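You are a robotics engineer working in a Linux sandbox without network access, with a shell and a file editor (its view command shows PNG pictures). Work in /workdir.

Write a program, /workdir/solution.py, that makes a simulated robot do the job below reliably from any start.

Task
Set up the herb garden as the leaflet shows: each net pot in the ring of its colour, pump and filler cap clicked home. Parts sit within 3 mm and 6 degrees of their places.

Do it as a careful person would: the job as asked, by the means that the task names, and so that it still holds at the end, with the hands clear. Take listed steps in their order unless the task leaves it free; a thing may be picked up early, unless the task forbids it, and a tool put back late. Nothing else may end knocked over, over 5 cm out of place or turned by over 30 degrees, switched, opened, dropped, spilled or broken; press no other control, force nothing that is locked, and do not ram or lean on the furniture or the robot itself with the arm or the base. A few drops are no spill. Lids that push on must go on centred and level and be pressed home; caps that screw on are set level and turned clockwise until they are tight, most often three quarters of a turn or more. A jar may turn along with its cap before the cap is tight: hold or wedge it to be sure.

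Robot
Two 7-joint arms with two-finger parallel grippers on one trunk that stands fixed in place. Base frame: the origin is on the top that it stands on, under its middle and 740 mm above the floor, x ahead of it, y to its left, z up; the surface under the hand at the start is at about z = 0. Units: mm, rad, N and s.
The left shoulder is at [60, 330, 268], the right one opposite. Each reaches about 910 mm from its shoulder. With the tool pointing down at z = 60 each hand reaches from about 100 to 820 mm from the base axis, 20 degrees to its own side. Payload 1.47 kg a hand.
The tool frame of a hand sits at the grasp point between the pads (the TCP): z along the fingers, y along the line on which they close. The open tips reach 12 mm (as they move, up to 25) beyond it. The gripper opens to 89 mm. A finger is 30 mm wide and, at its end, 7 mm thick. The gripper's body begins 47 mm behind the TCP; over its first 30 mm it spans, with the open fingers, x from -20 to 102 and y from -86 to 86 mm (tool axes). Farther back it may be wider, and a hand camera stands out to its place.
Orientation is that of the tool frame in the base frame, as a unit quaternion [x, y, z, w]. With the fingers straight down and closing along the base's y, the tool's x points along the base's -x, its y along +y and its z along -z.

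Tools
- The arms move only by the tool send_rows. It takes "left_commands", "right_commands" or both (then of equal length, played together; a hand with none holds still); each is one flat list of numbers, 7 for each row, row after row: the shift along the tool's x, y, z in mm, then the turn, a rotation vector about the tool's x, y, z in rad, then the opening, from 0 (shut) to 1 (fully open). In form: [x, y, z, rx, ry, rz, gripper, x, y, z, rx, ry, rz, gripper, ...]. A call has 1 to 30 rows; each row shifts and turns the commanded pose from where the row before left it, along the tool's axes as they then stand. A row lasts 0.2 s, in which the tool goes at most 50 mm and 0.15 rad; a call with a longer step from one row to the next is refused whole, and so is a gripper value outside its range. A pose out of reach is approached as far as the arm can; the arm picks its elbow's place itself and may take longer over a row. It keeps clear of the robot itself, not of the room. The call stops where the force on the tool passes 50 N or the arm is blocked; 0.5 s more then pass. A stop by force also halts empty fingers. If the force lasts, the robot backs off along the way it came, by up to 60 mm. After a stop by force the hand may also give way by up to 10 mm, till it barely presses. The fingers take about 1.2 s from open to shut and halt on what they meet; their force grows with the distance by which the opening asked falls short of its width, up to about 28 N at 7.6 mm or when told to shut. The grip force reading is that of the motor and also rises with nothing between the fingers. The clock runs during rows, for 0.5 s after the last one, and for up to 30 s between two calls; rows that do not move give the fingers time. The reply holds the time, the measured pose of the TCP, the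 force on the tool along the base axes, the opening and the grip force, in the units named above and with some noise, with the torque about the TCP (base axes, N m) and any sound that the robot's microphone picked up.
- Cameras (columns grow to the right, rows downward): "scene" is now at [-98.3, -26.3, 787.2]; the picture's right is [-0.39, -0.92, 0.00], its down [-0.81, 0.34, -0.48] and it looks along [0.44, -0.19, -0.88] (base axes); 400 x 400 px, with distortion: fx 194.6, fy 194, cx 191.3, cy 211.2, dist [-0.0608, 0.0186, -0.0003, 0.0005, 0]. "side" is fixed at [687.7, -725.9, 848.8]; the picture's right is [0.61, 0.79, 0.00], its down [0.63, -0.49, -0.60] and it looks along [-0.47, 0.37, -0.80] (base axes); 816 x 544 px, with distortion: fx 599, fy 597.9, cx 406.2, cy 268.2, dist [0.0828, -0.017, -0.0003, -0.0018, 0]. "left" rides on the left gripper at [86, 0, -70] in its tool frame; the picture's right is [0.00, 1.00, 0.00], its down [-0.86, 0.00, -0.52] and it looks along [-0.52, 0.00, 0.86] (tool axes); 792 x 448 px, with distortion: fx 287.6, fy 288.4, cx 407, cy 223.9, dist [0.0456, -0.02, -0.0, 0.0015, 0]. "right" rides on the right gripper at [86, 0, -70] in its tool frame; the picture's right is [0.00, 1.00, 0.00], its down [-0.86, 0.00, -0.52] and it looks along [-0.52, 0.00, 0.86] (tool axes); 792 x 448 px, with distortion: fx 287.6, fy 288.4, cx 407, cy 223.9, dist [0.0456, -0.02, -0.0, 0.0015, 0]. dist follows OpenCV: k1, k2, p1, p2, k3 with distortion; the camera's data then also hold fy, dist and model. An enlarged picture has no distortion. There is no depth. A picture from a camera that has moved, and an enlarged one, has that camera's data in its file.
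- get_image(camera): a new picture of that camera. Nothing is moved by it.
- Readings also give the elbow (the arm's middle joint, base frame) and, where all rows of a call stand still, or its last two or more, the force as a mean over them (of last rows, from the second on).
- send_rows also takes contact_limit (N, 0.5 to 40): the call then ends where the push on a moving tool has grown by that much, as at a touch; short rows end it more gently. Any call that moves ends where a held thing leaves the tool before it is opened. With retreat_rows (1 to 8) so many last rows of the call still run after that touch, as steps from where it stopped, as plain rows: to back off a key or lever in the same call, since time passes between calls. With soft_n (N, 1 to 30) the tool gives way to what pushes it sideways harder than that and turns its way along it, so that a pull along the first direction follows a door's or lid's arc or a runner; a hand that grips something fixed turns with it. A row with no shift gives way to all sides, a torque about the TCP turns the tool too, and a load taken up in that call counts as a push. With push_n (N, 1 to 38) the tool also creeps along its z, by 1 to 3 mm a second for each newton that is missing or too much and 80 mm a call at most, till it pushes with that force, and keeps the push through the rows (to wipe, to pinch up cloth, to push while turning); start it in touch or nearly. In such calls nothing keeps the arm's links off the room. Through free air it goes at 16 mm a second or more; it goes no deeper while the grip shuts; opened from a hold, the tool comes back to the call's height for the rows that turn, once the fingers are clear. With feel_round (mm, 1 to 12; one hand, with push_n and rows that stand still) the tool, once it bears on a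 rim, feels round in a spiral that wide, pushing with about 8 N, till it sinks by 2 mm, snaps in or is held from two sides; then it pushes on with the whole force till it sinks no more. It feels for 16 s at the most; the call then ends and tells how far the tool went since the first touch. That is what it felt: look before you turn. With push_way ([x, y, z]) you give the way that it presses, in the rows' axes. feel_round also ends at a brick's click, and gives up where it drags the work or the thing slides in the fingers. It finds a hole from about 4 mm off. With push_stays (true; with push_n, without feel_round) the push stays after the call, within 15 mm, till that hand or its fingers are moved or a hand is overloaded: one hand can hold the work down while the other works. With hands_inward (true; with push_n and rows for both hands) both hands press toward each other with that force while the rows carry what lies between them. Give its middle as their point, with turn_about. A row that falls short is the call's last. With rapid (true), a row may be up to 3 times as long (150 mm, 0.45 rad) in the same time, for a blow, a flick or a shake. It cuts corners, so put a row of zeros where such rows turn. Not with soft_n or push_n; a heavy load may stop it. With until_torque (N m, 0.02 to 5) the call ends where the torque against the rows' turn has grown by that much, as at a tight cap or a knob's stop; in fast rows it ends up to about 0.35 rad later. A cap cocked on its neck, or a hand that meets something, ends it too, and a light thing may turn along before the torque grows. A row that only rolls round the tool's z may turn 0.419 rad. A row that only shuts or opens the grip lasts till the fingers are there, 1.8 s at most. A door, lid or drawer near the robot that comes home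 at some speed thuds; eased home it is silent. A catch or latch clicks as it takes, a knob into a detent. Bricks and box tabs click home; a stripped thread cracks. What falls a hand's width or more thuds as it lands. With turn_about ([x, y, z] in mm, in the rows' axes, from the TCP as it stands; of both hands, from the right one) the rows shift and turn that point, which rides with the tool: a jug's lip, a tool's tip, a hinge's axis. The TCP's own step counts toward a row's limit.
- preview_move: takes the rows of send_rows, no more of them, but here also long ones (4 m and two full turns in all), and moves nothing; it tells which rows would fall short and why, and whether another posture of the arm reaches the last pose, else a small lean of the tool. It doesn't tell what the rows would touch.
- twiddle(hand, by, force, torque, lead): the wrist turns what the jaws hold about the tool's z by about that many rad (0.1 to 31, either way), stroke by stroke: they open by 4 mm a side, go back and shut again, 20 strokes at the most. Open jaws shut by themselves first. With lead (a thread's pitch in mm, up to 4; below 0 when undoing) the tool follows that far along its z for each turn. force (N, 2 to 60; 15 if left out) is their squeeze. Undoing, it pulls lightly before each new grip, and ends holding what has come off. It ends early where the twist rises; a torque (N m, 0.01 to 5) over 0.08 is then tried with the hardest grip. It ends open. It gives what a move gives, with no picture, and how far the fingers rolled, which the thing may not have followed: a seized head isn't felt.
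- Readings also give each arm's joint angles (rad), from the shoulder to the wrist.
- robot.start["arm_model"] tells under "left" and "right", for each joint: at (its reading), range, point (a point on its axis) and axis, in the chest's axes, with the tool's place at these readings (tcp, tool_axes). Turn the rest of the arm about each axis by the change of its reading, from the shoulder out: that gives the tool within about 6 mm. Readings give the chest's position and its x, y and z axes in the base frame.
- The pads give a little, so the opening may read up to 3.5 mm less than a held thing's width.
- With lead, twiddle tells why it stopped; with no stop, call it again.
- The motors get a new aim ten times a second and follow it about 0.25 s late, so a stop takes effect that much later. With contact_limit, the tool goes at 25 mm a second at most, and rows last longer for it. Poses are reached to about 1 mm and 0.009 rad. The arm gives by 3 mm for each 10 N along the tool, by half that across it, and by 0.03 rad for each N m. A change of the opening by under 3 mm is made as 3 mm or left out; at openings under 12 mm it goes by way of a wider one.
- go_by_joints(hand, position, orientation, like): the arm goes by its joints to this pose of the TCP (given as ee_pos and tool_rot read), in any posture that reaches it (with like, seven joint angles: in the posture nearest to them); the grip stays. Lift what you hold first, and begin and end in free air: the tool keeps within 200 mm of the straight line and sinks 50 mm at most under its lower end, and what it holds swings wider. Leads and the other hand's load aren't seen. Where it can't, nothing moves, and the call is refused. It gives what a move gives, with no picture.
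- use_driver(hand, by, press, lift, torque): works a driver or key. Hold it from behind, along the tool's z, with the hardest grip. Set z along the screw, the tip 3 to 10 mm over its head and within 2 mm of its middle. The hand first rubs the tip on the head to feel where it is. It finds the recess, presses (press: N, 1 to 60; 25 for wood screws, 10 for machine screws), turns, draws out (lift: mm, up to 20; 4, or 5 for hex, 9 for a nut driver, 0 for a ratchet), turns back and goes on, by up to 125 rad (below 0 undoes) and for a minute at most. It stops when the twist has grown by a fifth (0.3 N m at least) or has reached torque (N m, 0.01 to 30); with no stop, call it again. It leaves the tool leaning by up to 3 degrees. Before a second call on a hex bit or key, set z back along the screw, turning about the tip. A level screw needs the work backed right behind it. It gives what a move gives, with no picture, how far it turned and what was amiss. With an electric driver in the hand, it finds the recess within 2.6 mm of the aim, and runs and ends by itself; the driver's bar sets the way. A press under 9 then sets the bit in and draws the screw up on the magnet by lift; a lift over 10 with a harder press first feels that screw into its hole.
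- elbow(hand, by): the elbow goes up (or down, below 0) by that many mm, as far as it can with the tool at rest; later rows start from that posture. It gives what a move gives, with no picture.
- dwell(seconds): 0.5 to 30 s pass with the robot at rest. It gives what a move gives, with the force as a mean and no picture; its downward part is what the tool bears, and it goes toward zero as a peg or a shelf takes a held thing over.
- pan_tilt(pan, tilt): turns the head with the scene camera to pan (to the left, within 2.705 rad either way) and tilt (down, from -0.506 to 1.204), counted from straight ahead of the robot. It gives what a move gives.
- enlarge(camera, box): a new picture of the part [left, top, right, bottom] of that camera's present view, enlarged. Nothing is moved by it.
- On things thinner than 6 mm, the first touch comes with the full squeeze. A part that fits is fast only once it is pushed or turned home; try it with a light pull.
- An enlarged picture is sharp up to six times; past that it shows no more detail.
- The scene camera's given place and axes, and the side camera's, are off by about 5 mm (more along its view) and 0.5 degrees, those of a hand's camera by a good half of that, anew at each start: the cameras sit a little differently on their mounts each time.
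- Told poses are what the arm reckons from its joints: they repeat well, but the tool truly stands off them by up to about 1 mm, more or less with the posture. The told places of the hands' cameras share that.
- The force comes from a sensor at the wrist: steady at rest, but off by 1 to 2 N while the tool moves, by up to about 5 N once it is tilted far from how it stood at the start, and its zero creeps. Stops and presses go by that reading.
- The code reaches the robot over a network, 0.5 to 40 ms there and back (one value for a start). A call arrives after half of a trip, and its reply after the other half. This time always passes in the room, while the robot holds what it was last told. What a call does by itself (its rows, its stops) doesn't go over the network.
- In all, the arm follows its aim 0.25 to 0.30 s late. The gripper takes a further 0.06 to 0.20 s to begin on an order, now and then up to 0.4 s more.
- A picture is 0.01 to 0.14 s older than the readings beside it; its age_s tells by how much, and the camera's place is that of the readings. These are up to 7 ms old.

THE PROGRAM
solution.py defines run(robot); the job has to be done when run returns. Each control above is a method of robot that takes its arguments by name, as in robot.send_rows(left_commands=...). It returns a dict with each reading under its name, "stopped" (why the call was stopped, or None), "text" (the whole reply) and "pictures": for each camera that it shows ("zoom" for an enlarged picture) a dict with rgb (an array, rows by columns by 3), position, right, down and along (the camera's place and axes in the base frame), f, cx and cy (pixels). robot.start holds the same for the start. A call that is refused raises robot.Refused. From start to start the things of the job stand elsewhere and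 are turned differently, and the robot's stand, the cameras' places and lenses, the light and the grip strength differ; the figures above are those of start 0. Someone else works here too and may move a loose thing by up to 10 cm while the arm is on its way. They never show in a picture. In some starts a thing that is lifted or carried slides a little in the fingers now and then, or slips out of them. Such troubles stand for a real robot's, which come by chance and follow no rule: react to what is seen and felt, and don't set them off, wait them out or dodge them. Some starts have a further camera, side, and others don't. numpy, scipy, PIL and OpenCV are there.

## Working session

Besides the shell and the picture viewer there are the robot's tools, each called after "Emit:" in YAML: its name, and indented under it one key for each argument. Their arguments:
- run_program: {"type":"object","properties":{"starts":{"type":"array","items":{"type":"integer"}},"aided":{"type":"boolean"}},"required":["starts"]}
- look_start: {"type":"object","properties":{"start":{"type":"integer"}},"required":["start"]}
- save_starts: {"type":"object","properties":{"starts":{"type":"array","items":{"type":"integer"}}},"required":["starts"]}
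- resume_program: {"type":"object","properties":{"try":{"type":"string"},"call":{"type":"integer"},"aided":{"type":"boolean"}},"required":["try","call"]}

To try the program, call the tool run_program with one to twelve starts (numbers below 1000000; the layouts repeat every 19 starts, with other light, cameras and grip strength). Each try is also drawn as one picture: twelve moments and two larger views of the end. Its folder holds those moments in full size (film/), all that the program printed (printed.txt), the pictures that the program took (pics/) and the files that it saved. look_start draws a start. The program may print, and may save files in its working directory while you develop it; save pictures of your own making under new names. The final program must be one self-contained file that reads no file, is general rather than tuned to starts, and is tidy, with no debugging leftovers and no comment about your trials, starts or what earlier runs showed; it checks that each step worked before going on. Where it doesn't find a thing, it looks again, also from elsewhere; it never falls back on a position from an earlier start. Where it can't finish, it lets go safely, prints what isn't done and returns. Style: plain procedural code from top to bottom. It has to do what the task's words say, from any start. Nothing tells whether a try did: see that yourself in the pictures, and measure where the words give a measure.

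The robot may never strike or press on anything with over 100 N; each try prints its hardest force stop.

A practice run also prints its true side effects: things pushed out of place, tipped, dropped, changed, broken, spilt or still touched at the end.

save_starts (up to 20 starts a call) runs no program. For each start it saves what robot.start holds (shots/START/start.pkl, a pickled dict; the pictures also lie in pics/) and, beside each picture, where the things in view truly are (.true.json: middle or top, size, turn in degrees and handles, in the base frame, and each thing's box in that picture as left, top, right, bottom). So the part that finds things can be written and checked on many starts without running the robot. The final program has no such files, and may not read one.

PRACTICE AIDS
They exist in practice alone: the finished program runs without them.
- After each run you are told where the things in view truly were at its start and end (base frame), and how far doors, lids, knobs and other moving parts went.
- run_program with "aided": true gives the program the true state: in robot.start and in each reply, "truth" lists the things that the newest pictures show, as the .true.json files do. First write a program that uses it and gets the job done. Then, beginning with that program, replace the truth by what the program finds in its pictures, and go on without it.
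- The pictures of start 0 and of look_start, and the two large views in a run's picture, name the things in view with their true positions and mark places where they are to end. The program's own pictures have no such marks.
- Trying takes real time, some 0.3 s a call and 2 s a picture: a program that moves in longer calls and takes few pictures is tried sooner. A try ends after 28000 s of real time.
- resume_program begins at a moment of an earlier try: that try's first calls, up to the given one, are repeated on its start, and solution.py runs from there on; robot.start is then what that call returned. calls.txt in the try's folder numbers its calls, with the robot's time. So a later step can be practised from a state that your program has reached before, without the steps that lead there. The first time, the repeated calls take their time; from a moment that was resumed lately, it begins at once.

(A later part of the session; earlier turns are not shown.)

```bash
cd /workdir && cat src/a_base.py src/d_move.py
```

```text
"""Sets up the herb garden: float, pump, deck, pots, plugs, domes, cap, post, lamp.

Every part is found and measured by fitting its shape to the edges in pictures of the hand cameras.
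Poses are 4 x 4 matrices in the base frame; lengths are in mm and angles in rad.
"""
import re
from contextlib import suppress
from itertools import product
from types import SimpleNamespace

import cv2
import numpy as np
from numpy.linalg import inv as inverse
from scipy.linalg import block_diag
from scipy.optimize import least_squares, linear_sum_assignment
from scipy.spatial import ConvexHull
from scipy.spatial.transform import Rotation

UP = np.array([0.0, 0.0, 1.0])
DOWN = np.diag([-1.0, 1.0, -1.0])
HANDS = ("left", "right")
OTHER = {"left": "right", "right": "left"}
SIDE = {"left": 1, "right": -1}
SHOULDER = {"left": np.array([60.0, 330.0]), "right": np.array([60.0, -330.0])}
FULL_WIDTH = 88.8

state = SimpleNamespace()


class Trouble(Exception):
    """A step did not work out, but may do so at another try."""


class Hopeless(Exception):
    """The job cannot be finished."""


# ---------------------------------------------------------------- poses

def rot(vector):
    return Rotation.from_rotvec(np.asarray(vector, float)).as_matrix()


def rotvec(matrix):
    return Rotation.from_matrix(matrix[:3, :3]).as_rotvec()


def about_z(angle):
    return rot([0, 0, angle])


def about_y(angle):
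    return rot([0, angle, 0])


def frame(position=(0, 0, 0), axes=None):
    pose = np.eye(4)
    pose[:3, 3] = position
    if axes is not None:
        pose[:3, :3] = axes
    return pose


def apply(pose, points):
    return np.asarray(points, float) @ pose[:3, :3].T + pose[:3, 3]


def shifted(pose, by):
    return frame(pose[:3, 3] + by, pose[:3, :3])


def unit(vector):
    return vector / np.maximum(np.linalg.norm(vector, axis=-1, keepdims=True), 1e-9)


def wrap(angle):
    return (angle + np.pi) % (2 * np.pi) - np.pi


def turn_between(a, b):
    """The rotation vector that takes direction a to direction b the shortest way."""
    axis = np.cross(a, b)
    return unit(axis) * np.arctan2(np.linalg.norm(axis), np.dot(a, b))


def angle_between(a, b):
    return np.linalg.norm(rotvec(a @ inverse(b)))


def heading(pose):
    return np.arctan2(pose[1, 0], pose[0, 0])


def lean(pose):
    """The angle between a part's own z axis and the vertical."""
    return np.arccos(np.clip(pose[2, 2], -1, 1))


def grid(xs, ys, zs=(0.0,)):
    return np.stack(np.meshgrid(xs, ys, zs, indexing="ij"), -1).reshape(-1, 3).astype(float)


# ---------------------------------------------------------------- shapes

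def block(x0, x1, y0, y1, z0, z1):
    return grid((x0, x1), (y0, y1), (z0, z1))


def circle(radius, z, x=0.0, y=0.0, count=32):
    angles = np.arange(count) * 2 * np.pi / count
    return np.stack([x + radius * np.cos(angles), y + radius * np.sin(angles), np.full(count, float(z))], 1)


def rectangle(x0, x1, y0, y1, z):
    return np.array([(x0, y0, z), (x1, y0, z), (x1, y1, z), (x0, y1, z)], float)


def lathe(*profile, x=0.0, y=0.0):
    return np.vstack([circle(radius, z, x, y) for radius, z in profile])


def hull_planes(corners):
    return np.unique(ConvexHull(corners).equations.round(5), axis=0)


def make_shape(solids, above=(), below=(), spacing=1.5, white=False, clear=False):
    """Samples the edges of convex solids and of the holes or marks that are seen on them from above and from below.

    The top faces of a white shape are brighter than whatever borders on them. A clear shape hides nothing.
    """
    edges = []
    for corners in solids:
        hull = ConvexHull(corners)
        for face, (triangle, neighbours) in enumerate(zip(hull.simplices, hull.neighbors)):
            for k, other in enumerate(neighbours):
                first, second = hull.equations[face, :3], hull.equations[other, :3]
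                if other > face and first @ second < 0.9999:
                    off_top = second if first[2] > 0.99 else first if second[2] > 0.99 else 0 * UP
                    edges.append((*corners[np.delete(triangle, k)], first, second, off_top))
    for outline, facing in [(each, UP) for each in above] + [(each, -UP) for each in below]:
        edges += [(a, b, facing, facing, np.cross(UP, unit(b - a))) for a, b in zip(outline, np.roll(outline, -1, 0))]
    samples = []
    for a, b, *normals in edges:
        count = max(1, round(np.linalg.norm(b - a) / spacing))
        samples += [(a + (b - a) * (k + 0.5) / count, unit(b - a), *normals) for k in range(count)]
    points, ways, first, second, off_top = np.array(samples).transpose(1, 0, 2)
    bend = (first * second).sum(1)
    corners, hulls = np.vstack(solids), [hull_planes(solid) for solid in solids]
    inside, skin = [], [points[::max(1, round(3 / spacing))]]
    for solid, planes in zip(solids, hulls):
        low, high = solid.min(0), solid.max(0)
        filling = grid(*(np.linspace(a, b, int((b - a) / (2 * spacing)) + 3) for a, b in zip(low, high)))
        heights = filling @ planes[:, :3].T + planes[:, 3]
        depth = -heights.max(1)
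        inside.append(filling[depth > 1])
        skin.append((filling + depth[:, None] * planes[heights.argmax(1), :3])[(depth > -0.01) & (depth < spacing)])
    return {"points": points, "ways": ways, "first": first, "second": second, "darker": off_top * white,
            "sharp": (bend < 0.9) | (bend > 0.99995), "solids": solids, "corners": corners,
            "hulls": [] if clear else hulls, "inside": np.vstack(inside), "skin": np.vstack(skin),
            "middle": (corners.min(0) + corners.max(0)) / 2, "radius": np.linalg.norm(np.ptp(corners, axis=0)) / 2}


def hidden(hulls, eye, points):
    """Which points lie behind any of the convex hulls as seen from the eye."""
    result = np.zeros(len(points), bool)
    for planes in hulls:
        start = planes[:, :3] @ eye + planes[:, 3] + 0.05
        slope = (points - eye) @ planes[:, :3].T
        crossing = -start / np.where(np.abs(slope) < 1e-9, 1e-9, slope)
        enter = np.where(slope < -1e-9, crossing, 0).max(1)
        leave = np.where(slope >= -1e-9, crossing, 1).min(1)
        result |= (enter < leave) & (enter < 0.999)
    return result


# Tank, deck and lamp have x towards their back and y along their length. The origin lies in the middle of a
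# part's foot; that of the lamp lies on its top, over the socket.
RING_Y = (84.0, 28.0, -28.0, -84.0)
RING_X = 18.0
POT_COLOURS = ("yellow", "orange", "green", "purple")
FLOOR_Z, LEDGE_Z, RIM_Z = 8.0, 56.0, 64.5
CUP_AT = (-32.0, 100.0, FLOOR_Z)
PEG_AT = (-32.0, -50.0, FLOOR_Z)
FILLER_AT = (-33.0, -100.0, 5.0)
SOCKET_X, SOCKET_Z = 72.5, 20.0

SHAPES = {
    "tank": make_shape(
        [block(-60, -56, -130, 130, 4, RIM_Z), block(56, 60, -130, 130, 4, RIM_Z),
         block(-60, 60, -130, -126, 4, RIM_Z), block(-60, 60, 126, 130, 4, RIM_Z),
         block(-58, 58, -128, 128, 5, FLOOR_Z), block(60, 85, -12.5, 12.5, 4, RIM_Z),
         block(-56, 56, 120, 126, 4, LEDGE_Z), block(-56, 56, -126, -120, 4, LEDGE_Z),
         lathe((15.6, FLOOR_Z), (15.6, 22), x=CUP_AT[0], y=CUP_AT[1]),
         lathe((4, FLOOR_Z), (4, 17), (3.2, 18), x=PEG_AT[0], y=PEG_AT[1])],
        [rectangle(SOCKET_X - 8.3, SOCKET_X + 8.3, -8.3, 8.3, RIM_Z), circle(13.4, 22, *CUP_AT[:2]),
         rectangle(-56, 56, -120, 120, FLOOR_Z + 0.1)[::-1]],
        spacing=3, white=True),
    "deck": make_shape(
        [block(-54.8, 54.8, -124.8, 124.8, 0, 5), block(-49.6, -38.4, -34.5, 34.5, 5, 22.5)],
        [circle(radius, 5, RING_X, y) for radius in (27, 18.8) for y in RING_Y]
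        + [circle(4.8, 5, *CUP_AT[:2]), circle(9, 5, *FILLER_AT[:2])], spacing=3),
    "lamp": make_shape(
        [block(-75.5, -35.5, -109.7, 109.7, -13.6, 0), block(-35.5, 12.3, -12.3, 12.3, -14, 0),
         block(-12.3, 12.3, -12.3, 12.3, -38, -14)], [rectangle(-58.5, -52.5, -100, 100, 0)],
        [rectangle(-68.5, -42.5, -100, 100, -13.7), rectangle(-8.3, 8.3, -8.3, 8.3, -38)], spacing=3, white=True),
    "post": make_shape([np.vstack([block(-8, 8, -8, 8, 1.4, 168.6), block(-6.6, 6.6, -6.6, 6.6, 0, 170)])], spacing=2),
    "float": make_shape([lathe((12, 0), (12, 25.5), (8, 29.5)), lathe((3, 29.5), (3, 67.7), (1, 70))]),
    "pump": make_shape([lathe((16, 0), (16, 26.5), (14.5, 28)), lathe((5, 28), (5, 39), (4, 40))]),
    "pot": make_shape([lathe((13.1, 0), (18, 34)), lathe((21.2, 34), (21.2, 44))], [circle(16.65, 44)]),
    "plug": make_shape([lathe((10.2, 0), (14.2, 36), (14.2, 54))], [circle(4, 54)]),
    "dome": make_shape([lathe((25, 0), (25, 32.5), (22, 36))], [], [circle(22.5, 0), circle(25, 32.5)], clear=True),
    "cap": make_shape([lathe((8.8, 0), (8.8, 5.3)), lathe((12.4, 5.3), (12.4, 16.5), (11, 18))]),
    "leaflet": make_shape([np.vstack([block(0, 150, -210, 210, 0, 3), block(140, 150, -210, 210, 285, 290)])],
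                          spacing=8),
    "rack": make_shape([block(-14, 14, -14, 14, 0, 30), block(-110, -20, 35, 45, 0, 25),
                        block(-110, -20, 155, 165, 0, 25)], spacing=3),
    "column": make_shape([lathe((64, 0), (64, 12)), lathe((50, 12), (50, 160)), lathe((62, 160), (62, 330))],
                         spacing=8),
    "pole": make_shape([lathe((50, 0), (50, 110)), lathe((18, 110), (18, 600))], spacing=8),
}


def tip_reach(width):
    """How far the fingertips reach beyond the TCP at an opening: they move on an arc."""
    return np.sqrt(55 ** 2 - (width / 2 - 9) ** 2) - 30.6


def finger_boxes(width, widest=None):
    """Boxes (tool frame) that hold the fingers and their links at all openings from width to widest."""
    inner, outer = width / 2, (widest or width) / 2
    tip, back = tip_reach(max(width, 18)), tip_reach(widest or width)
    one = [(-15, 15, inner, outer + 7, back - 41, tip), (-10, 10, inner, outer + 14, back - 42, tip - 9),
           (-12, 12, inner + 2, outer + 24, back - 55, tip - 38),
           (-10, 10, inner + 10, min(outer + 52, 86), back - 85, tip - 52)]
    return one + [(x0, x1, -y1, -y0, z0, z1) for x0, x1, y0, y1, z0, z1 in one]


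BODY_BOXES = [(-24, 24, -52, 52, -85, -47), (-38, 38, -55, 55, -185, -85), (-56, -30, -22, 22, -119, -79),
              (-48, 48, -48, 48, -300, -185)]
CAMERA_BOXES = [(72, 108, -14, 14, -100, -65), (30, 80, -8, 8, -130, -85)]


# ---------------------------------------------------------------- moving

def tool_pose(hand):
    return frame(state.reading[hand + "_ee_pos"], Rotation.from_quat(state.reading[hand + "_tool_rot"]).as_matrix())


def jaw_width(hand):
    return state.reading[hand + "_gripper_width"]


def pointing_down(position, yaw, pitch=0.0):
    """A tool pose; at yaw 0 the camera is on the robot's side of the fingers."""
    return frame(position, about_z(yaw) @ about_y(pitch) @ DOWN)


def polar(hand, pose):
    """Radius, azimuth and height round the hand's shoulder, the wrist's roll and the tool's lean (two numbers)."""
    x, y = pose[:2, 3] - SHOULDER[hand]
    azimuth, tilt = np.arctan2(y, x), turn_between(-UP, pose[:3, 2])
    roll = wrap(heading(rot(-tilt) @ pose[:3, :3] @ DOWN) - azimuth - np.pi)
    return np.array([np.hypot(x, y), azimuth, pose[2, 3], roll, *(about_z(-azimuth) @ tilt)[:2]])


def from_polar(hand, place):
    radius, azimuth, z, roll, *tilt = place
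    x, y = SHOULDER[hand] + radius * np.array([np.cos(azimuth), np.sin(azimuth)])
    return frame((x, y, z), about_z(azimuth) @ rot([*tilt, 0]) @ about_z(roll + np.pi) @ DOWN)


def upright(hand, pose):
    """The nearest pose in easy reach with the fingers straight down."""
    radius, azimuth, z, roll, *_ = polar(hand, pose)
    return from_polar(hand, (np.clip(radius, 260, 600), azimuth, z, roll, 0, 0))


def arc(hand, start, goal, step=40.0, turn=0.135):
    """Poses on a way round the shoulder, on which the wrist never rolls through its stop."""
    first = polar(hand, start)
    span = polar(hand, goal) - first
    length = np.linalg.norm([span[0], span[1] * (first[0] + max(span[0], 0)), span[2]])
    leaning = np.linalg.norm([first[4:], first[4:] + span[4:]], axis=1).max()
    angle = np.hypot(span[1] + span[3], np.linalg.norm(span[4:])) + leaning * min(abs(span[1]), abs(span[3]))
    count = int(max(length / step, angle / turn)) + 1
    return [from_polar(hand, first + span * k / count) for k in range(1, count + 1)]


def line(start, goal, step=40.0):
    shift, turn = goal[:3, 3] - start[:3, 3], rotvec(goal @ inverse(start))
    count = int(max(np.linalg.norm(shift) / step, np.linalg.norm(turn) / 0.135)) + 1
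    return [frame(start[:3, 3] + shift * k / count, rot(turn * k / count) @ start[:3, :3])
            for k in range(1, count + 1)]


def commands(hand, poses):
    steps = [inverse(a) @ b for a, b in zip([state.aim[hand], *poses], poses)]
    rows = [(*step[:3, 3], *rotvec(step), state.opening[hand]) for step in steps]
    return {hand + "_commands": np.ravel(rows).tolist()}


def play(hand, poses, **options):
    """Takes the tool through the poses; returns why it was stopped, if it was."""
    for first in range(0, len(poses), 30):
        batch = poses[first:first + 30]
        try:
            state.reading = state.robot.send_rows(**commands(hand, batch), **options)
        except state.robot.Refused as refusal:
            raise Trouble(f"the {hand} arm refused a move ({refusal})") from refusal
        for sound in re.findall("snap|click|pop", state.reading["text"].partition("heard:")[2].split("\n")[0]):
            state.snapped = sound != "pop"
        miss = inverse(batch[-1]) @ tool_pose(hand)
        far = np.linalg.norm(miss[:3, 3]) > 2 or np.linalg.norm(rotvec(miss)) > 0.02
        share = 1.0 if far or state.reading["stopped"] else 0.3
        state.aim[hand] = batch[-1] @ frame(share * miss[:3, 3], rot(share * rotvec(miss)))
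        if state.held and "left the tool" in (state.reading["stopped"] or ""):
            raise Trouble(f"the {state.held.part.name} has slipped out")
        if state.reading["stopped"]:
            return state.reading["stopped"]
    return None


def shortfall(hand, goal, stopped):
    """The trouble to raise for a goal that the tool has not come to; one that was out of reach is noted."""
    if not stopped:
        state.missed[hand].append(goal)
    return Trouble(f"the {hand} hand did not arrive ({stopped or 'out of reach'})")


def follow(hand, poses):
    """Takes the tool through the poses and makes sure that it has arrived."""
    goal = poses[-1]
    for _ in range(3):
        stopped = play(hand, [*poses, goal])
        miss = inverse(goal) @ tool_pose(hand)
        distance, angle = np.linalg.norm(miss[:3, 3]), np.linalg.norm(rotvec(miss))
        if stopped or distance > 25 or angle > 0.15:
            break
        if distance < 2 and angle < 0.02:
            return
        poses = line(state.aim[hand], goal)
    raise shortfall(hand, goal, stopped)


def in_reach(hand, *goals, skip=0):
    """Whether the arm can go to each of the goals in turn; the ways to the first skip of them do not count."""
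    poses, counted = [state.aim[hand]], 1
    for k, goal in enumerate(goals):
        poses += arc(hand, poses[-1], goal, 150, 0.6)
        counted = len(poses) - 1 if k < skip else counted
    chosen = np.unique(np.linspace(1, len(poses) - 1, 30).round().astype(int))
    try:
        text = state.robot.preview_move(**commands(hand, [poses[k] for k in chosen]))["text"]
    except state.robot.Refused:
        return False
    if "fall short" not in text:
        return True
    rows = re.findall(r"\d+", text.split("fall short")[1].split("(")[0])
    return bool(rows) and all(chosen[int(row) - 1] < counted for row in rows)


def set_jaws(hand, width):
    state.opening[hand] = float(np.clip(width / FULL_WIDTH, 0, 1))
    play(hand, [state.aim[hand]] * 2)


def at_height(pose, z):
    return shifted(pose, (z - pose[2, 3]) * UP)
```

```bash
cd /workdir && cat src/e_world.py
```

```text
# ---------------------------------------------------------------- what stands where

ROUND = ("float", "pump", "pot", "plug", "dome", "cap")


def scenery(*apart_from):
    """Kind and pose of all that is known to stand on the table."""
    return state.fixtures + [(part.kind, part.pose) for part in state.parts.values()
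                             if part.pose is not None and part.name not in [each.name for each in apart_from]]


def goal_of(part):
    """Where a part is to end. Parts that sit loosely on the deck make up for half of its play in the tank."""
    base = state.parts[part.base]
    goal = base.pose @ part.seat
    if part.kind in ("pot", "plug", "dome") and base.done:
        goal[:2, 3] = (goal + goal_of(base) @ part.seat)[:2, 3] / 2
    return goal


def lose(part):
    """Notes that a part has to be looked for, round the place where it was."""
    if part.pose is not None:
        part.pose, part.last_pose, part.done = None, part.pose, False


def move_assembly(pose):
    """Notes a new pose of the tank; all that is fitted to it goes along."""
    change = pose @ inverse(state.parts["tank"].pose)
    for part in state.parts.values():
        if part.done or part.kind == "tank":
            part.pose = change @ part.pose


def take_view(hand, points=None):
    """Enlarges the part of the hand camera's picture that holds the points, or else all that is above the fingers."""
    lens = state.robot.start["pictures"][hand]
    size, centre = np.array(lens["rgb"].shape[1::-1]), np.array([lens["cx"], lens["cy"]])
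    if points is None:
        spot, half = centre * [1, 0], 0.31 * size
    else:
        local = apply(inverse(tool_pose(hand) @ state.camera_on_tool[hand] @ state.mount[hand]), points)
        pixels = np.clip(centre + lens["f"] * local[:, :2] / np.maximum(local[:, 2:], 10), 0, size)
        spot = (pixels.min(0) + pixels.max(0)) / 2
        half = size / 2 * np.clip(1.1 * (np.ptp(pixels, axis=0) / size).max(), 0.3, 1)
    spot = np.clip(spot, half, size - half)
    box = [int(x) for x in (*(spot - half), *(spot + half))]
    return make_view(hand, state.robot.enlarge(camera=hand, box=box)["pictures"]["zoom"])


def showing(views, kind, pose):
    least = 0.3 if len(views) > 1 else 0.12
    return [view for view in views if in_sight(view, apply(pose, SHAPES[kind]["points"][::3])).mean() > least]


def merit(part, pose, views, blockers):
    """How well the views bear out a pose: 0 if they do not."""
    support = edge_support(part.kind, pose, views, blockers)
    share = colour_share(part.kind, part.colour, pose, views, blockers) if part.colour else 1
    if part.kind == "pump":
        share *= 0.5 + 0.5 * nozzle_match(pose, views, blockers)
    return support + share if support > 0.42 and share > 0.25 and 1.5 * support + share > 1.23 else 0


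def measure(part, guess, views, shift, turn, rough=1):
    """Fits a part near a guess; gives the merit and the pose."""
    views = showing(views, part.kind, guess)
    if not views:
        return 0, guess
    blockers = in_the_way(part.kind, guess, views, scenery(part))
    turn = np.multiply(turn, (1, 1, part.kind not in ROUND))
    pose = fit(part.kind, guess, views, doubt(shift, turn, turn_axes=guess), blockers, rough)
    return merit(part, pose, views, blockers), pose


def ground_levels(spot):
    """The heights of the level surfaces on which a thing may rest at a spot."""
    for name, floor in (("deck", 5), ("tank", FLOOR_Z)):
        pose = state.parts[name].pose
        if pose is not None and (np.abs(apply(inverse(pose), spot)[:2]) < (56, 126)).all():
            return [pose[2, 3] + floor]
    return [0, 8]


def settled(part, pose):
    """The pose made exactly vertical and set down on the ground, where it nearly is so."""
    if np.sin(lean(pose)) < 0.06:
        pose = nudged(part.kind, pose, np.r_[0, 0, 0, turn_between(pose[:3, 2], np.sign(pose[2, 2]) * UP)])
    foot = apply(pose, SHAPES[part.kind]["corners"])[:, 2].min()
    gap = min((level - foot for level in ground_levels(pose[:3, 3])), key=abs)
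    return shifted(pose, gap * UP) if part.kind in ROUND and abs(gap) < 5 else pose


def has_room(part, spot):
    """Whether a dome could have its middle at a spot: above the ground and round nothing but a pot or a plug."""
    points = obstacles([(kind, pose) for kind, pose in scenery(part) if kind not in ("pot", "plug")])
    return spot[2] > min(ground_levels(spot)) + 8 and np.linalg.norm(points - spot, axis=1).min() > 12


def end_over_end(kind, pose):
    return pose @ frame(2 * SHAPES[kind]["middle"], about_y(np.pi))


def either_way_up(part, pose):
    """The pose and, for a dome that may have fallen, the opposite one, in which it looks much the same."""
    return [pose] + [end_over_end(part.kind, pose)] * (part.kind == "dome" and part.last_pose is not None)


def guesses_by_colour(part, views, area, grounds):
    kind, lost = part.kind, part.last_pose is not None
    open_to = ("tank", "dome") if kind == "pump" else ("tank", "deck", "dome") if kind in ROUND else ()
    known = [each for each in scenery(part) if each[0] not in open_to]
    leanings = RESTS[kind] + FALLS.get(kind, ROUND_FALLS) * lost
    scored = [each for ground in grounds
              for each in colour_guesses(kind, part.colour or "white", views, ground, leanings, area, known)]
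    off = (6, (0.1, 0.1, 0.06)) if kind not in ROUND else (4, (0.15, 0.15, 0)) if lost else (3, (0.12, 0.05, 0))
    return [(pose, *off) for _, pose in sorted(scored, key=lambda each: -each[0])[:8 * len(grounds)]]


def guesses_by_outline(part, views, area, grounds):
    kind, lost, free, guesses = part.kind, part.last_pose is not None, area.copy(), []
    for other, pose in scenery(part):
        if other not in ("tank", "deck", "rack") + ("pot", "plug") * lost:
            paint(free, [plan_cells(apply(pose, solid)) for solid in SHAPES[other]["solids"]], 0)
    for ground, (rise, level, turns, most, turn) in product(grounds, OUTLINES[kind][:None if lost else 1]):
        guesses += [(pose, 3, turn) for pose in outline_guesses(
            kind, views, frame((ground + rise) * UP), ground + rise + level, np.radians(turns), free, most)]
    return guesses


def fallen_domes(part, views, guesses):
    """Merits and poses of a dome that may lean in any way at the places of the guesses.

    Which way up it is shows only when it is held to the height of the ground.
    """
    spots, found = [], []
    for spot in (middle("dome", guess) for guess, _, _ in guesses):
        if has_room(part, spot) and all(np.linalg.norm(spot - other) > 15 for other in spots):
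            spots.append(spot)
    for spot in spots:
        poses = [frame(spot, about_z(turn) @ about_y(leaning)) @ frame(-SHAPES["dome"]["middle"])
                 for leaning, count in ((0, 1), (0.5, 6), (1, 11), (1.5, 13))
                 for turn in np.arange(count) * 2 * np.pi / count]
        score, best = max((measure(part, pose, views, 4, 0.17, rough=2) for pose in poses), key=lambda each: each[0])
        for pose in either_way_up(part, best) if score else ():
            pose = settled(part, measure(part, pose, views, 2, 0.05, rough=2)[1])
            found.append(measure(part, pose, views, (2, 2, 0.2), 0.01))
    return [(score, pose) for score, pose in found if has_room(part, middle("dome", pose))]


def guesses_for(part, views, area):
    """Rough poses of a part, each with the shift and the turns by which it may be off.

    A part that has been lost may have fallen onto other things and may lean in any way.
    """
    lost, guesses = part.last_pose is not None, []
    grounds = (4, 30, LEDGE_Z + 5, 85) if lost else (4,)
    if part.colour or part.kind == "post" and lost:
        guesses += guesses_by_colour(part, views, area, grounds)
    if not part.colour:
        guesses += guesses_by_outline(part, views, area, grounds)
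    return guesses


def search(part, views, area, least=0):
    """Looks for a part in the views, within an area of the plan, and notes where it is."""
    guesses = guesses_for(part, views, area)
    guesses += [(goal_of(each), 3, 0.05) for each in state.parts.values() if each.kind == part.kind and each.base
                and (each.base == "tank" or state.parts[each.base].done) and not each.done]
    if part.kind == "dome" and part.last_pose is not None:
        found = fallen_domes(part, views, guesses)
    else:
        found = [measure(part, guess, views, shift, turn, rough=2) for guess, shift, turn in guesses]
    taken = [middle(kind, pose) for kind, pose in scenery(part) if kind == part.kind]
    found = [(score, pose) for score, pose in found
             if score > least and all(np.linalg.norm(middle(part.kind, pose) - spot) > 22 for spot in taken)]
    part.pose = settled(part, max(found, key=lambda each: each[0])[1]) if found else None
    return bool(found)


def find_tank(views):
    """The tank's pose, or None. Each view is judged by itself, as the cameras may not yet be calibrated."""
    found = [(0.55, None)]
    for guess in outline_guesses("tank", views, frame(), RIM_Z, np.radians(range(-180, 180, 4)), state.table, 2):
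        for pose in (guess, guess @ frame(axes=about_z(np.pi))):
            seeing = showing(views, "tank", pose)
            pose = fit("tank", pose, seeing, doubt((3, 3, 0), (0, 0, 0.03)), rough=2)
            supports = [edge_support("tank", fit("tank", pose, [view], doubt((3, 3, 4), (0, 0, 0.01))), [view])
                        for view in seeing]
            found.append((sum(supports) / (len(supports) + 0.2), pose))
    return max(found, key=lambda each: each[0])[1]


def ring_colours(views):
    """The colour of each of the deck's rings."""
    shares = np.zeros((4, 4))
    for view in views:
        for row, y in enumerate(RING_Y):
            points = apply(state.parts["deck"].pose, circle(23, 5, RING_X, y))
            columns, rows = project(view, points[in_sight(view, points)]).astype(int).T
            shares[row] += [colour_mask(view, colour)[rows, columns].sum() if len(rows) else 0
                            for colour in POT_COLOURS]
    return [POT_COLOURS[k] for k in linear_sum_assignment(shares, maximize=True)[1]]


# ---------------------------------------------------------------- keeping clear of things

def obstacles(things):
    """Points on the surfaces of the boards and the things."""
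    cells = np.argwhere(state.boards[::3, ::3]) * 3
    boards = np.column_stack([PLAN_X[cells[:, 0]], PLAN_Y[cells[:, 1]], np.full(len(cells), 8.0)])
    return np.vstack([boards] + [apply(pose, SHAPES[kind]["skin"]) for kind, pose in things])


def hand_boxes(width, widest=None):
    return finger_boxes(width, widest) + [np.add(box, (-5, 5) * 3) for box in BODY_BOXES + CAMERA_BOXES]


def clearance(pose, boxes, points):
    """The least distance, up to 30 mm, from boxes that ride on the tool to the points and to the table."""
    low, high = np.reshape(boxes, (-1, 3, 2)).transpose(2, 0, 1)
    gap = min(30, (apply(pose, (low + high) / 2)[:, 2] - (high - low) / 2 @ np.abs(pose[2, :3])).min())
    local = apply(inverse(pose), points)
    local = local[((local > low.min(0) - 30) & (local < high.max(0) + 30)).all(1)]
    for box_low, box_high in zip(low, high):
        outside = np.maximum(np.maximum(box_low - local, local - box_high), 0)
        gap = np.sqrt((outside * outside).sum(1).min(initial=max(gap, 0) ** 2))
    return gap


def routes(hand, start, goal):
    """Stations on ways up, across and down, ever higher, also by way of upright poses or back the way it came."""
    for back in ([], state.way_back[hand]):
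        start = back[-1] if back else start
        for z in np.arange(min(start[2, 3], goal[2, 3]), 426, 25):
            up, over = (at_height(pose, max(z, pose[2, 3])) for pose in (start, goal))
            yield [*back, up, over]
            yield [*back, up, upright(hand, up), upright(hand, over), over]
            yield [*back, upright(hand, up), upright(hand, over)]


def travel(hand, goal, room=0.5):
    """Goes to a goal that leaves the hand some room, by the lowest route on which it and its load clear everything."""
    start, held = state.aim[hand], state.held if state.held and state.held.hand == hand else None
    boxes = hand_boxes(*sorted([jaw_width(hand), FULL_WIDTH * state.opening[hand]]))
    points = obstacles([(kind, pose) for kind, pose in (scenery(held.part) if held else scenery())
                        if kind not in ("column", "pole")])
    if clearance(goal, boxes, points) < room:
        raise Trouble(f"the {hand} hand has no room where it is to go")
    if held:
        for solid in SHAPES[held.part.kind]["solids"]:
            corners = apply(held.pose, solid)
            boxes.append(np.column_stack([corners.min(0), corners.max(0)]).ravel())
    first, last = (min(20, clearance(pose, boxes, points) - 3) for pose in (start, goal))
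    for stations in routes(hand, start, goal):
        legs = [(a, b, need) for a, b, need in zip([start, *stations], [*stations, goal],
                                                   [first, *[20] * (len(stations) - 1), last])
                if not np.allclose(a, b, atol=0.01)]
        if (all(clearance(pose, boxes, points) >= need for a, b, need in legs[::-1] for pose in [a, *arc(hand, a, b)])
                and in_reach(hand, *stations, goal)):
            if np.linalg.norm(goal[:2, 3] - start[:2, 3]) > 100:
                state.way_back[hand] = stations[::-1]
            return follow(hand, [pose for a, b, _ in legs for pose in [*arc(hand, a, b), b]][:-1] or [goal])
    raise Trouble(f"the {hand} hand has no free way")


def park(hand):
    goal = pointing_down((230, 600 * SIDE[hand], 380), np.pi)
    if np.linalg.norm(state.aim[hand][:3, 3] - goal[:3, 3]) > 10:
        travel(hand, goal)


def untwist(hand):
    """Gives an arm its plain posture back once it has wound itself up about the upper arm."""
    if abs(state.reading[hand + "_joint angles"][2]) > 1.2:
        park(hand)
        _, azimuth, _, roll, *_ = polar(hand, tool_pose(hand))
        like = np.multiply(state.reading[hand + "_joint angles"], (0, 1, 0, 1, 0, 1, 0))
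        like[0], like[6] = -SIDE[hand] * azimuth, SIDE[hand] * roll
        with suppress(state.robot.Refused):
            state.reading = state.robot.go_by_joints(hand=hand, position=state.reading[hand + "_ee_pos"],
                                                     orientation=state.reading[hand + "_tool_rot"], like=like.tolist())
            state.aim[hand] = tool_pose(hand)


def make_room(hand):
    """Sends the other hand out of the way."""
    park(OTHER[hand])


# ---------------------------------------------------------------- looking round

SURVEY = ((280, 560, 380, 0), (280, 330, 380, 0), (260, 60, 380, 0),
          (410, 60, 380, 0.3), (410, 330, 380, 0.3), (410, 560, 380, 0.3))
SECOND_SURVEY = ((400, 670, 330, 0.15), (400, 450, 330, 0.15), (400, 190, 330, 0.15),
                 (230, 150, 300, -0.15), (320, 400, 300, -0.15), (200, 620, 300, -0.15))
VIEWING_ROOM = 18.0


def survey(stations):
    """Views of the whole table."""
    views = []
    for hand in HANDS:
        make_room(hand)
        for x, y, z, pitch in stations:
            try:
                travel(hand, pointing_down((x, SIDE[hand] * y, z), np.pi, pitch), VIEWING_ROOM)
                views.append(take_view(hand))
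            except Trouble:
                continue
    return views


def viewpoint(hand, spot, roll, distance):
    """The tool pose from which the camera sees a spot just above the fingers."""
    pose = pointing_down((0, 0, 0), np.arctan2(*(spot[:2] - SHOULDER[hand])[::-1]) + np.pi + roll)
    return shifted(pose, spot - apply(pose @ state.camera_on_tool[hand], distance * unit(np.array([0, -0.2, 1]))))


def views_round(hand, spot, stations):
    """Views of a spot from above, each with a roll of the wrist and a distance."""
    views = []
    for roll, distance in stations:
        try:
            travel(hand, viewpoint(hand, spot, roll, distance), VIEWING_ROOM)
            views.append(take_view(hand))
        except Trouble:
            continue
    return views


def nearest_hands(spot):
    return HANDS if spot[1] > 0 else HANDS[::-1]


def look_at(part):
    """Brings a hand's camera over a part; gives the hand."""
    spot = middle(part.kind, part.pose)
    for hand in nearest_hands(spot):
        make_room(hand)
        for roll in (0, 1, -1):
            try:
                travel(hand, viewpoint(hand, spot, roll, 230), VIEWING_ROOM)
                return hand
            except Trouble:
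                continue
    raise Trouble(f"no hand can look at the {part.name}")


def look_round(spot, distance):
    hand = nearest_hands(spot)[0]
    make_room(hand)
    return views_round(hand, spot, [(roll, distance) for roll in (-1.0, 0.0, 1.0)])


def area_round(spot, radius):
    return state.table * (np.hypot(PLAN_X[:, None] - spot[0], PLAN_Y - spot[1]) < radius)


def search_and_confirm(part, views, area):
    """Looks for a part in the views and then, from near by, at each place where it seems to be."""
    for _ in range(3):
        if not search(part, views, area):
            break
        spot = middle(part.kind, part.pose)
        if search(part, look_round(spot, 260) or views, area_round(spot, 50), least=1.3 if part.colour else 1.55):
            return True
        area = area * (1 - area_round(spot, 30))
    return False


def find_again(part):
    """Looks for a part round the place where it was, then over the whole table."""
    views, area = [], state.table
    for stations in (None, SURVEY, SECOND_SURVEY):
        if stations:
            views, area = views + survey(stations), state.table
        elif part.last_pose is not None:
            spot = middle(part.kind, part.last_pose) * [1, 1, 0] + 30 * UP
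            views, area = look_round(spot, 400), area_round(spot, 220)
        if part.kind != "tank":
            if views and search_and_confirm(part, views, area):
                return
        elif (pose := find_tank(views)) is not None:
            part.pose = part.last_pose
            return move_assembly(pose)
    raise Hopeless(f"the {part.name} is not to be seen")


def get_bearings():
    """Finds the tank, calibrates the cameras on it and then finds everything else."""
    tank = state.parts["tank"]
    views = survey(SURVEY)
    tank.pose = find_tank(views)
    if tank.pose is None:
        views += survey(SECOND_SURVEY)
        tank.pose = find_tank(views)
    if tank.pose is None:
        raise Hopeless("the tank is not to be seen")
    state.white = {hand: white_point(views, tank.pose) for hand in HANDS}
    search(state.parts["post"], views, state.table)
    leaflet = tank.pose @ frame((208, 0, 0))
    state.fixtures.append(("leaflet", fit("leaflet", leaflet, views, doubt((6, 6, 0), (0, 0, 0.01)), rough=2)))
    for hand in HANDS[::-1]:
        make_room(hand)
        stations = [(roll, distance) for k, roll in enumerate((-2.3, -0.8, 0.8, 2.3))
                    for distance in (410, 190)[::(-1) ** k]]
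        own = views_round(hand, apply(tank.pose, RIM_Z * UP), stations)
        own += showing([view for view in views if view["hand"] == hand], "tank", tank.pose)
        tank.pose = calibrate(hand, tank.pose, own)
        state.white[hand] = white_point(own, tank.pose)
    map_table(views, tank.pose)
    behind_leaflet = apply(leaflet, rectangle(20, 400, -225, 225, 0))
    paint(state.table, [plan_cells(behind_leaflet)], 0)
    for stations in (None, SECOND_SURVEY):
        missing = [part for part in state.parts.values() if part.pose is None or part.name == "post" and not stations]
        views += survey(stations) if missing and stations else []
        for part in missing:
            search(part, views, state.table)
    if state.parts["post"].pose is not None:
        state.fixtures.append(("rack", state.parts["post"].pose))
    if state.parts["deck"].pose is None:
        raise Hopeless("the deck is not to be seen")
    state.rings = ring_colours(views)
```

```bash
cd /workdir && cat src/g_hand.py
```

```text
# ---------------------------------------------------------------- handling the parts

# For each kind of part: how far above its seat it is free of everything, how near to its seat it is surely past the
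# rim, and the push (N) that takes it home.
ENTRY = {"float": (14, 10, 5), "pump": (10, 7, 36), "deck": (22, 6, 8), "pot": (34, 24, 5), "plug": (42, 29, 5),
         "dome": (22, 7, 5), "cap": (5.3, 3.7, 36), "post": (44.5, 31, 15), "lamp": (24, 17, 12)}
# Parts that fit so closely that they are lined up once more, at this height above their seats.
SNUG = {"deck": 14, "post": 47.5}
# The offsets from the measured seat at which a part is tried, one after the other.
AIMS = ((0, 0), (0, 0), (0.8, 0), (-0.8, 0), (0, 0.8), (0, -0.8), (0, 0), (0, 0))
CLICKING = ("pump", "cap")
DELICATE = ("pot", "plug", "dome")
# A squeezed plug looks narrower to the hand's camera, and a squeezed pot bulges.
SIZE_IN_GRIP = {"plug": 0.973, "pot": 1.005}


def corners_of(part, pose):
    return apply(pose, SHAPES[part.kind]["corners"])


def round_about(spot, radius):
    return spot + block(-radius, radius, -radius, radius, 0, 0)


def holding(hand):
    return jaw_width(hand) > FULL_WIDTH * state.opening[hand] + 1.2


def check_closely(hand, part):
    """Measures a part from where the hand is now; tells whether it is about where it was."""
    view = take_view(hand, corners_of(part, part.pose))
    turn = {"deck": (0.005, 0.005, 0.015), "post": (0.01, 0.01, 0.04), "lamp": 0.03}.get(part.kind, (0.07, 0.03, 0))
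    score, pose = max((measure(part, guess, [view], (2.5, 2.5, 1), turn, rough=2)
                       for guess in either_way_up(part, part.pose)), key=lambda each: each[0])
    if score:
        part.pose = pose
    return score > 0


def take(hand, part, grip, pick):
    """Takes a close look at a part, grips it and lifts it."""
    make_room(hand)
    state.failed[hand].append(pick)
    points, part.pose = obstacles(scenery(part)), pick @ inverse(grip.pose)
    opened = grip.width + 2 * jaw_gap(pick, grip.width, points)[0]
    state.opening[hand] = opened / FULL_WIDTH
    travel(hand, backed_off(pick))
    if not check_closely(hand, part):
        lose(part)
        raise Trouble(f"the {part.name} is not where it was")
    planned, pick = pick, part.pose @ grip.pose
    if angle_between(pick, planned) > 0.5 or not jaw_gap(pick, grip.width, points)[1]:
        raise Trouble(f"the {part.name} cannot be gripped as planned")
    follow(hand, line(state.aim[hand], backed_off(pick, 40)))
    stopped = play(hand, line(state.aim[hand], pick), contact_limit=5)
    if np.linalg.norm(tool_pose(hand)[:3, 3] - pick[:3, 3]) > 3.5:
        follow(hand, line(state.aim[hand], backed_off(pick)))
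        raise shortfall(hand, pick, stopped)
    set_jaws(hand, grip.width - (4 if part.kind in DELICATE else 10))
    if not holding(hand) or not grip.width - 4.5 < jaw_width(hand) < grip.width + 2:
        set_jaws(hand, max(opened, jaw_width(hand) + 6))
        follow(hand, line(state.aim[hand], backed_off(pick)))
        raise Trouble(f"the fingers did not close on the {part.name}")
    state.failed[hand].pop()
    in_hand = inverse(tool_pose(hand)) @ part.pose
    state.held = SimpleNamespace(hand=hand, part=part, pose=in_hand, width=grip.width, origin=part.pose)
    follow(hand, line(state.aim[hand], shifted(state.aim[hand], 50 * UP), 15))


def measure_held(view):
    """Measures how the held part sits between the fingers, in which it may have slid."""
    held, tool, kind, eye = state.held, view["tool"], state.held.part.kind, camera(view)[:3, 3]

    def nearer(pose, ratio):
        return shifted(pose, (middle(kind, pose) - eye) * (ratio - 1))

    ratio, found = SIZE_IN_GRIP.get(kind, 1), []
    for scale in (0.5, 1, 3, 6):
        spread = doubt((2 * scale, 0.7, 2 * scale), (0.02, 0.03 * scale, 0.01), tool, tool)
        pose = fit(kind, nearer(tool @ held.pose, 1 / ratio), [view], spread, rough=2)
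        found.append((edge_support(kind, pose, [view]) - 0.01 * scale, nearer(pose, ratio)))
    support, pose = max(found, key=lambda each: each[0])
    if support < 0.42 or not holding(held.hand):
        raise Trouble(f"the {held.part.name} is not to be seen between the fingers")
    held.part.pose, held.pose = pose, inverse(tool) @ pose


def lower(hand, pose, force=4, step=40.0):
    """Lowers the tool until it bears on something with a force; gives how far above the pose that is."""
    play(hand, line(state.aim[hand], shifted(pose, -(0.4 * force + 3) * UP), step), contact_limit=force)
    return tool_pose(hand)[2, 3] - pose[2, 3]


def push_down(hand, pose, **options):
    """Pushes straight down for a while; gives how far above the pose that leaves the tool."""
    play(hand, [state.aim[hand]] * 5, push_way=list(-state.aim[hand][2, :3]), **options)
    state.aim[hand] = tool_pose(hand)
    return tool_pose(hand)[2, 3] - pose[2, 3]


def work_in(hand, part, pose):
    """Lowers the held part and, unless it stays on the rim of its seat, presses it home; tells whether it is in."""
    _, rim, force = ENTRY[part.kind]
    clicking, state.snapped = part.kind in CLICKING, False
    short = lower(hand, pose)
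    if short > rim and not state.snapped:
        short = push_down(hand, pose, push_n=8 if clicking else 5)
    if short > rim and clicking and not state.snapped:
        short = push_down(hand, pose, push_n=8, feel_round=3)
    if short > rim and not state.snapped:
        return False
    for push in (0.4 * force, 0.7 * force, force) if clicking else (force,):
        if not state.snapped and (clicking or short > 2):
            short = lower(hand, at_height(state.aim[hand], pose[2, 3]), push, max(1.5, short / 15))
    return True


def let_go(hand):
    """Opens the jaws and backs off along the fingers."""
    held, pose = state.held, tool_pose(hand)
    held.part.pose, state.held = pose @ held.pose, None
    set_jaws(hand, held.width + 2 * jaw_gap(pose, held.width, obstacles(scenery(held.part)))[0])
    follow(hand, line(state.aim[hand], backed_off(state.aim[hand]), 20))


def set_down(hand, part, rest):
    """Puts the held part down on the table."""
    state.failed[hand].append(rest @ inverse(state.held.pose))
    travel(hand, shifted(state.failed[hand][-1], 30 * UP))
    state.failed[hand].pop()
    measure_held(take_view(hand, corners_of(part, tool_pose(hand) @ state.held.pose)))
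    pose = rest @ inverse(state.held.pose)
    follow(hand, line(state.aim[hand], shifted(pose, 8 * UP)))
    if lower(hand, pose) > 2:
        lower(hand, pose)
    let_go(hand)
    part.pose = settled(part, part.pose)


def measure_base(part, view):
    """Measures afresh the tank and, where this part is fitted to another one, that too."""
    tank, base = state.parts["tank"], state.parts[part.base]
    level = frame(tank.pose[:3, 3], about_z(heading(tank.pose)))
    for scale in (1, 4):
        score, pose = measure(tank, level, [view], (1.5 * scale, 1.5 * scale, 1), (0.001, 0.001, 0.008 * scale), 2)
        if score:
            move_assembly(pose)
            break
    else:
        lose(tank)
        raise Trouble("the tank is not where it was")
    if base is not tank:
        turn = (0.01, 0.01, 0.02) if base.kind == "post" else (0.0005, 0.0005, 0.004)
        score, pose = measure(base, goal_of(base), [view], (0.8, 0.8, 0.2), turn, rough=2)
        if not score:
            base.done = False
            raise Trouble(f"the {base.name} is not where it was")
        base.pose = pose


def line_up(hand, part):
    """Measures the held part and the tank's socket once more just above the rim, where their errors are alike."""
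    held, tank, tool = state.held, state.parts["tank"], tool_pose(hand)
    points = round_about(apply(tank.pose, (SOCKET_X, 0, RIM_Z)), 20)
    view = take_view(hand, points if part.kind == "post" else np.vstack([points, corners_of(part, tool @ held.pose)]))
    pose = fit(part.kind, tool @ held.pose, [view], doubt((1, 0.7, 0.3), (0.005, 0.01, 0.01), tool, tool), rough=2)
    below = fit("tank", tank.pose, [view], doubt((1.5, 1.5, 0.3), (0.001, 0.001, 0.004)), [(part.kind, pose)], rough=2)
    if min(edge_support(part.kind, pose, [view]), edge_support("tank", below, [view], [(part.kind, pose)])) > 0.42:
        held.pose = inverse(tool) @ pose
        move_assembly(below)


def peering_past(part, pose):
    """The shift of a tool pose that lets the camera see past a large held part to its seat."""
    back = goal_of(part)[:3, 0]
    if part.kind == "lamp":
        return -(35 if pose[2, 0] < 0.1 and pose[:3, 0] @ back > 0 else 75) * pose[:3, 0]
    return (70 * back + 25 * UP) * (part.kind == "deck")


def insert(hand, part):
    """Carries the held part over its seat, measures both, and puts it in."""
    held, free, nearly_in = state.held, ENTRY[part.kind][0], shifted(goal_of(part), LEEWAY)
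    pose = best_pose(hand, [each @ inverse(held.pose) for each in spun(part.kind, nearly_in)], held.width,
                     obstacles(scenery(part)))
    if pose is None:
        raise Trouble(f"the {part.name} cannot be put in from this grip")
    seat = inverse(nearly_in) @ pose @ held.pose
    aside = peering_past(part, pose)
    travel(hand, shifted(pose, (free + 22) * UP + aside))
    for offset in AIMS:
        view = take_view(hand, np.vstack([corners_of(part, tool_pose(hand) @ held.pose),
                                          round_about(goal_of(part)[:3, 3] + free * UP, 60)]))
        measure_held(view)
        measure_base(part, view)
        pose = goal_of(part) @ seat @ inverse(held.pose)
        follow(hand, line(state.aim[hand], shifted(pose, (free + 22) * UP)))
        follow(hand, line(state.aim[hand], shifted(pose, (free + 5) * UP)))
        if part.kind in SNUG:
            play(hand, line(state.aim[hand], shifted(pose, SNUG[part.kind] * UP)), contact_limit=4)
            line_up(hand, part)
        pose = shifted(goal_of(part) @ seat @ inverse(held.pose), (*offset, 0))
        follow(hand, [at_height(pose, state.aim[hand][2, 3])])
        if work_in(hand, part, pose):
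            let_go(hand)
            part.clicked = state.snapped
            return
        follow(hand, line(state.aim[hand], shifted(pose, (free + 22) * UP), 10))
        follow(hand, line(state.aim[hand], shifted(pose, (free + 22) * UP + aside)))
    free_the_hand()
    lose(part)
    raise Trouble(f"the {part.name} does not go in")


def press_home(hand, part):
    """Presses on the top of a part with the shut fingers."""
    top = SHAPES[part.kind]["corners"][:, 2].max() + tip_reach(0)
    poses = [each @ pointing_down(top * UP, 0) for each in spun(part.kind, part.pose)]
    pose = best_pose(hand, poses, 0, obstacles(scenery(part)))
    if pose is None:
        raise Trouble(f"the {hand} hand cannot press on the {part.name}")
    travel(hand, backed_off(pose, 50))
    set_jaws(hand, 0)
    follow(hand, line(state.aim[hand], backed_off(pose, 8)))
    lower(hand, pose)
    lower(hand, pose, 40, 1.5)
    follow(hand, line(state.aim[hand], backed_off(pose)))


def in_its_seat(part, slack=0):
    goal = goal_of(part)
    off = middle(part.kind, part.pose) - middle(part.kind, goal)
    turn = min(angle_between(pose, goal) for pose in spun(part.kind, part.pose))
    askew = lean(inverse(goal) @ part.pose) if part.kind in ROUND else turn
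    play_room = 2.3 if part.kind == "dome" and not part.done else 3.6
    return np.linalg.norm(off[:2]) < play_room and abs(off[2]) < 3 + slack and askew < 0.1


def seated(hand, part):
    """Looks whether a part is in its seat; one that clicks and has not yet done so is pressed home."""
    view = take_view(hand, np.vstack([corners_of(part, part.pose), round_about(goal_of(part)[:3, 3], 80)]))
    measure_base(part, view)
    home = measure(part, goal_of(part), [view], (1.5, 1.5, 0.4), 0.02, rough=2)
    astray = measure(part, part.pose, [view], 3, 0.06, rough=2)
    sunk = corners_of(part, goal_of(part))[:, 2].min() - corners_of(part, astray[1])[:, 2].min()
    score, part.pose = astray if astray[0] > home[0] + 0.06 and sunk < 2 else home
    if not score:
        lose(part)
        raise Trouble(f"the {part.name} is not in its seat")
    part.pose = min(spun(part.kind, part.pose), key=lambda pose: angle_between(pose, goal_of(part)))
    if part.kind in CLICKING and not part.clicked and in_its_seat(part, slack=2):
        press_home(hand, part)
        part.clicked = True
        return seated(hand, part)
    return in_its_seat(part)


def free_the_hand():
    """After a trouble: puts the held part down again, or else notes where it has slipped out."""
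    held, hand = state.held, state.held.hand
    try:
        if holding(hand):
            grip, rest = SimpleNamespace(pose=inverse(held.pose), width=held.width), None
            if held.part.kind == "post":
                rest = stopover(hand, held.part, grip, 0, obstacles(scenery(held.part)))
            return set_down(hand, held.part, held.origin if rest is None else rest)
    except Trouble as trouble:
        print(trouble)
    if state.held:
        state.held = None
        if holding(hand):
            lower(hand, shifted(state.aim[hand], -300 * UP))
            set_jaws(hand, held.width + 12)
        held.part.pose = tool_pose(hand) @ held.pose
        play(hand, line(state.aim[hand], backed_off(state.aim[hand]), 20))
    lose(held.part)


def install(part):
    """Brings a part to its seat, by way of stopovers if it cannot be gripped as it lies, and checks it there."""
    tank, base = state.parts["tank"], state.parts[part.base]
    for _ in range(16):
        try:
            if state.held:
                free_the_hand()
            for hand in HANDS:
                untwist(hand)
            if tank.pose is None:
                find_again(tank)
            if base is not tank and not base.done:
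                install(base)
            if part.pose is None:
                find_again(part)
            if part.done or in_its_seat(part, slack=2 * (part.kind in CLICKING)):
                hand = look_at(part)
            else:
                plan = plan_for(part)
                hand = plan.hand
                take(hand, plan.part, plan.grip, plan.pick)
                if plan.rest is not None:
                    set_down(hand, plan.part, plan.rest)
                    continue
                insert(hand, part)
            part.done = seated(hand, part)
            if part.done:
                return
        except Trouble as trouble:
            print(trouble)
    raise Hopeless(f"the {part.name} could not be fitted")


# ---------------------------------------------------------------- the job

def list_parts():
    """The parts, in the order in which they are looked for."""
    names = [("tank", "tank", None), ("deck", "deck", None), ("post", "post", None)]
    names += [(f"{colour} pot", "pot", colour) for colour in POT_COLOURS] + [("float", "float", "red")]
    names += [(f"plug {k}", "plug", "brown") for k in range(1, 5)]
    names += [("cap", "cap", "blue"), ("pump", "pump", "black and blue"), ("lamp", "lamp", "white, cream and green")]
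    names += [(f"dome {k}", "dome", None) for k in range(1, 5)]
    return {name: SimpleNamespace(name=name, kind=kind, colour=colour, pose=None, last_pose=None, base=None,
                                  done=False, clicked=False) for name, kind, colour in names}


def list_steps():
    """The parts in the order of the leaflet, each with its seat on the part that takes it.

    Those that are easily knocked come up again, for a second look, before they are covered.
    """
    pots = [(f"{colour} pot", "deck", (RING_X, y, -29)) for colour, y in zip(state.rings, RING_Y)]
    plugs = [(f"plug {k}", "deck", (RING_X, y, -26.2)) for k, y in enumerate(RING_Y, 1)]
    domes = [(f"dome {k}", "deck", (RING_X, y, 5)) for k, y in enumerate(RING_Y, 1)]
    steps = [("float", "tank", CUP_AT), ("pump", "tank", PEG_AT), ("float", "tank", CUP_AT),
             ("deck", "tank", (0, 0, LEDGE_Z)), *pots, *plugs, *domes,
             ("cap", "deck", np.subtract(FILLER_AT, 5.3 * UP)), ("post", "tank", (SOCKET_X, 0, SOCKET_Z)), *domes,
             ("lamp", "post", (0, 0, 184))]
    for name, base, position in steps:
        state.parts[name].base, state.parts[name].seat = base, frame(position)
    return [state.parts[name] for name, _, _ in steps]


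def begin(robot):
    state.robot, state.reading, state.held, state.snapped = robot, robot.start, None, False
    state.aim = {hand: tool_pose(hand) for hand in HANDS}
    state.opening = {hand: 1.0 for hand in HANDS}
    state.way_back = {hand: [] for hand in HANDS}
    state.mount = {hand: np.eye(4) for hand in HANDS}
    state.camera_on_tool = {hand: inverse(tool_pose(hand)) @ camera_pose(robot.start["pictures"][hand])
                            for hand in HANDS}
    state.parts = list_parts()
    state.fixtures = [("pole", frame())] + [("column", frame((*SHOULDER[hand], 0))) for hand in HANDS]
    state.table = np.ones((len(PLAN_X), len(PLAN_Y)), np.uint8)
    state.boards = 0 * state.table
    forget_failures()
    for hand in HANDS:
        unwind = about_z(-0.3 * SIDE[hand] * state.reading[hand + "_joint angles"][-1])
        x, y, _ = state.aim[hand][:3, 3]
        follow(hand, line(state.aim[hand], frame((x, y, 380), unwind @ state.aim[hand][:3, :3])))


def run(robot):
    begin(robot)
    try:
        get_bearings()
        for part in list_steps():
            install(part)
    except (Trouble, Hopeless) as trouble:
        print(trouble)
    for hand in HANDS:
        try:
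            if state.held:
                free_the_hand()
            park(hand)
        except Trouble as trouble:
            print(trouble)
    undone = [part.name for part in state.parts.values() if not part.done and part.kind != "tank"]
    print("Not done: " + ", ".join(undone) if undone else "The herb garden is set up.")
```

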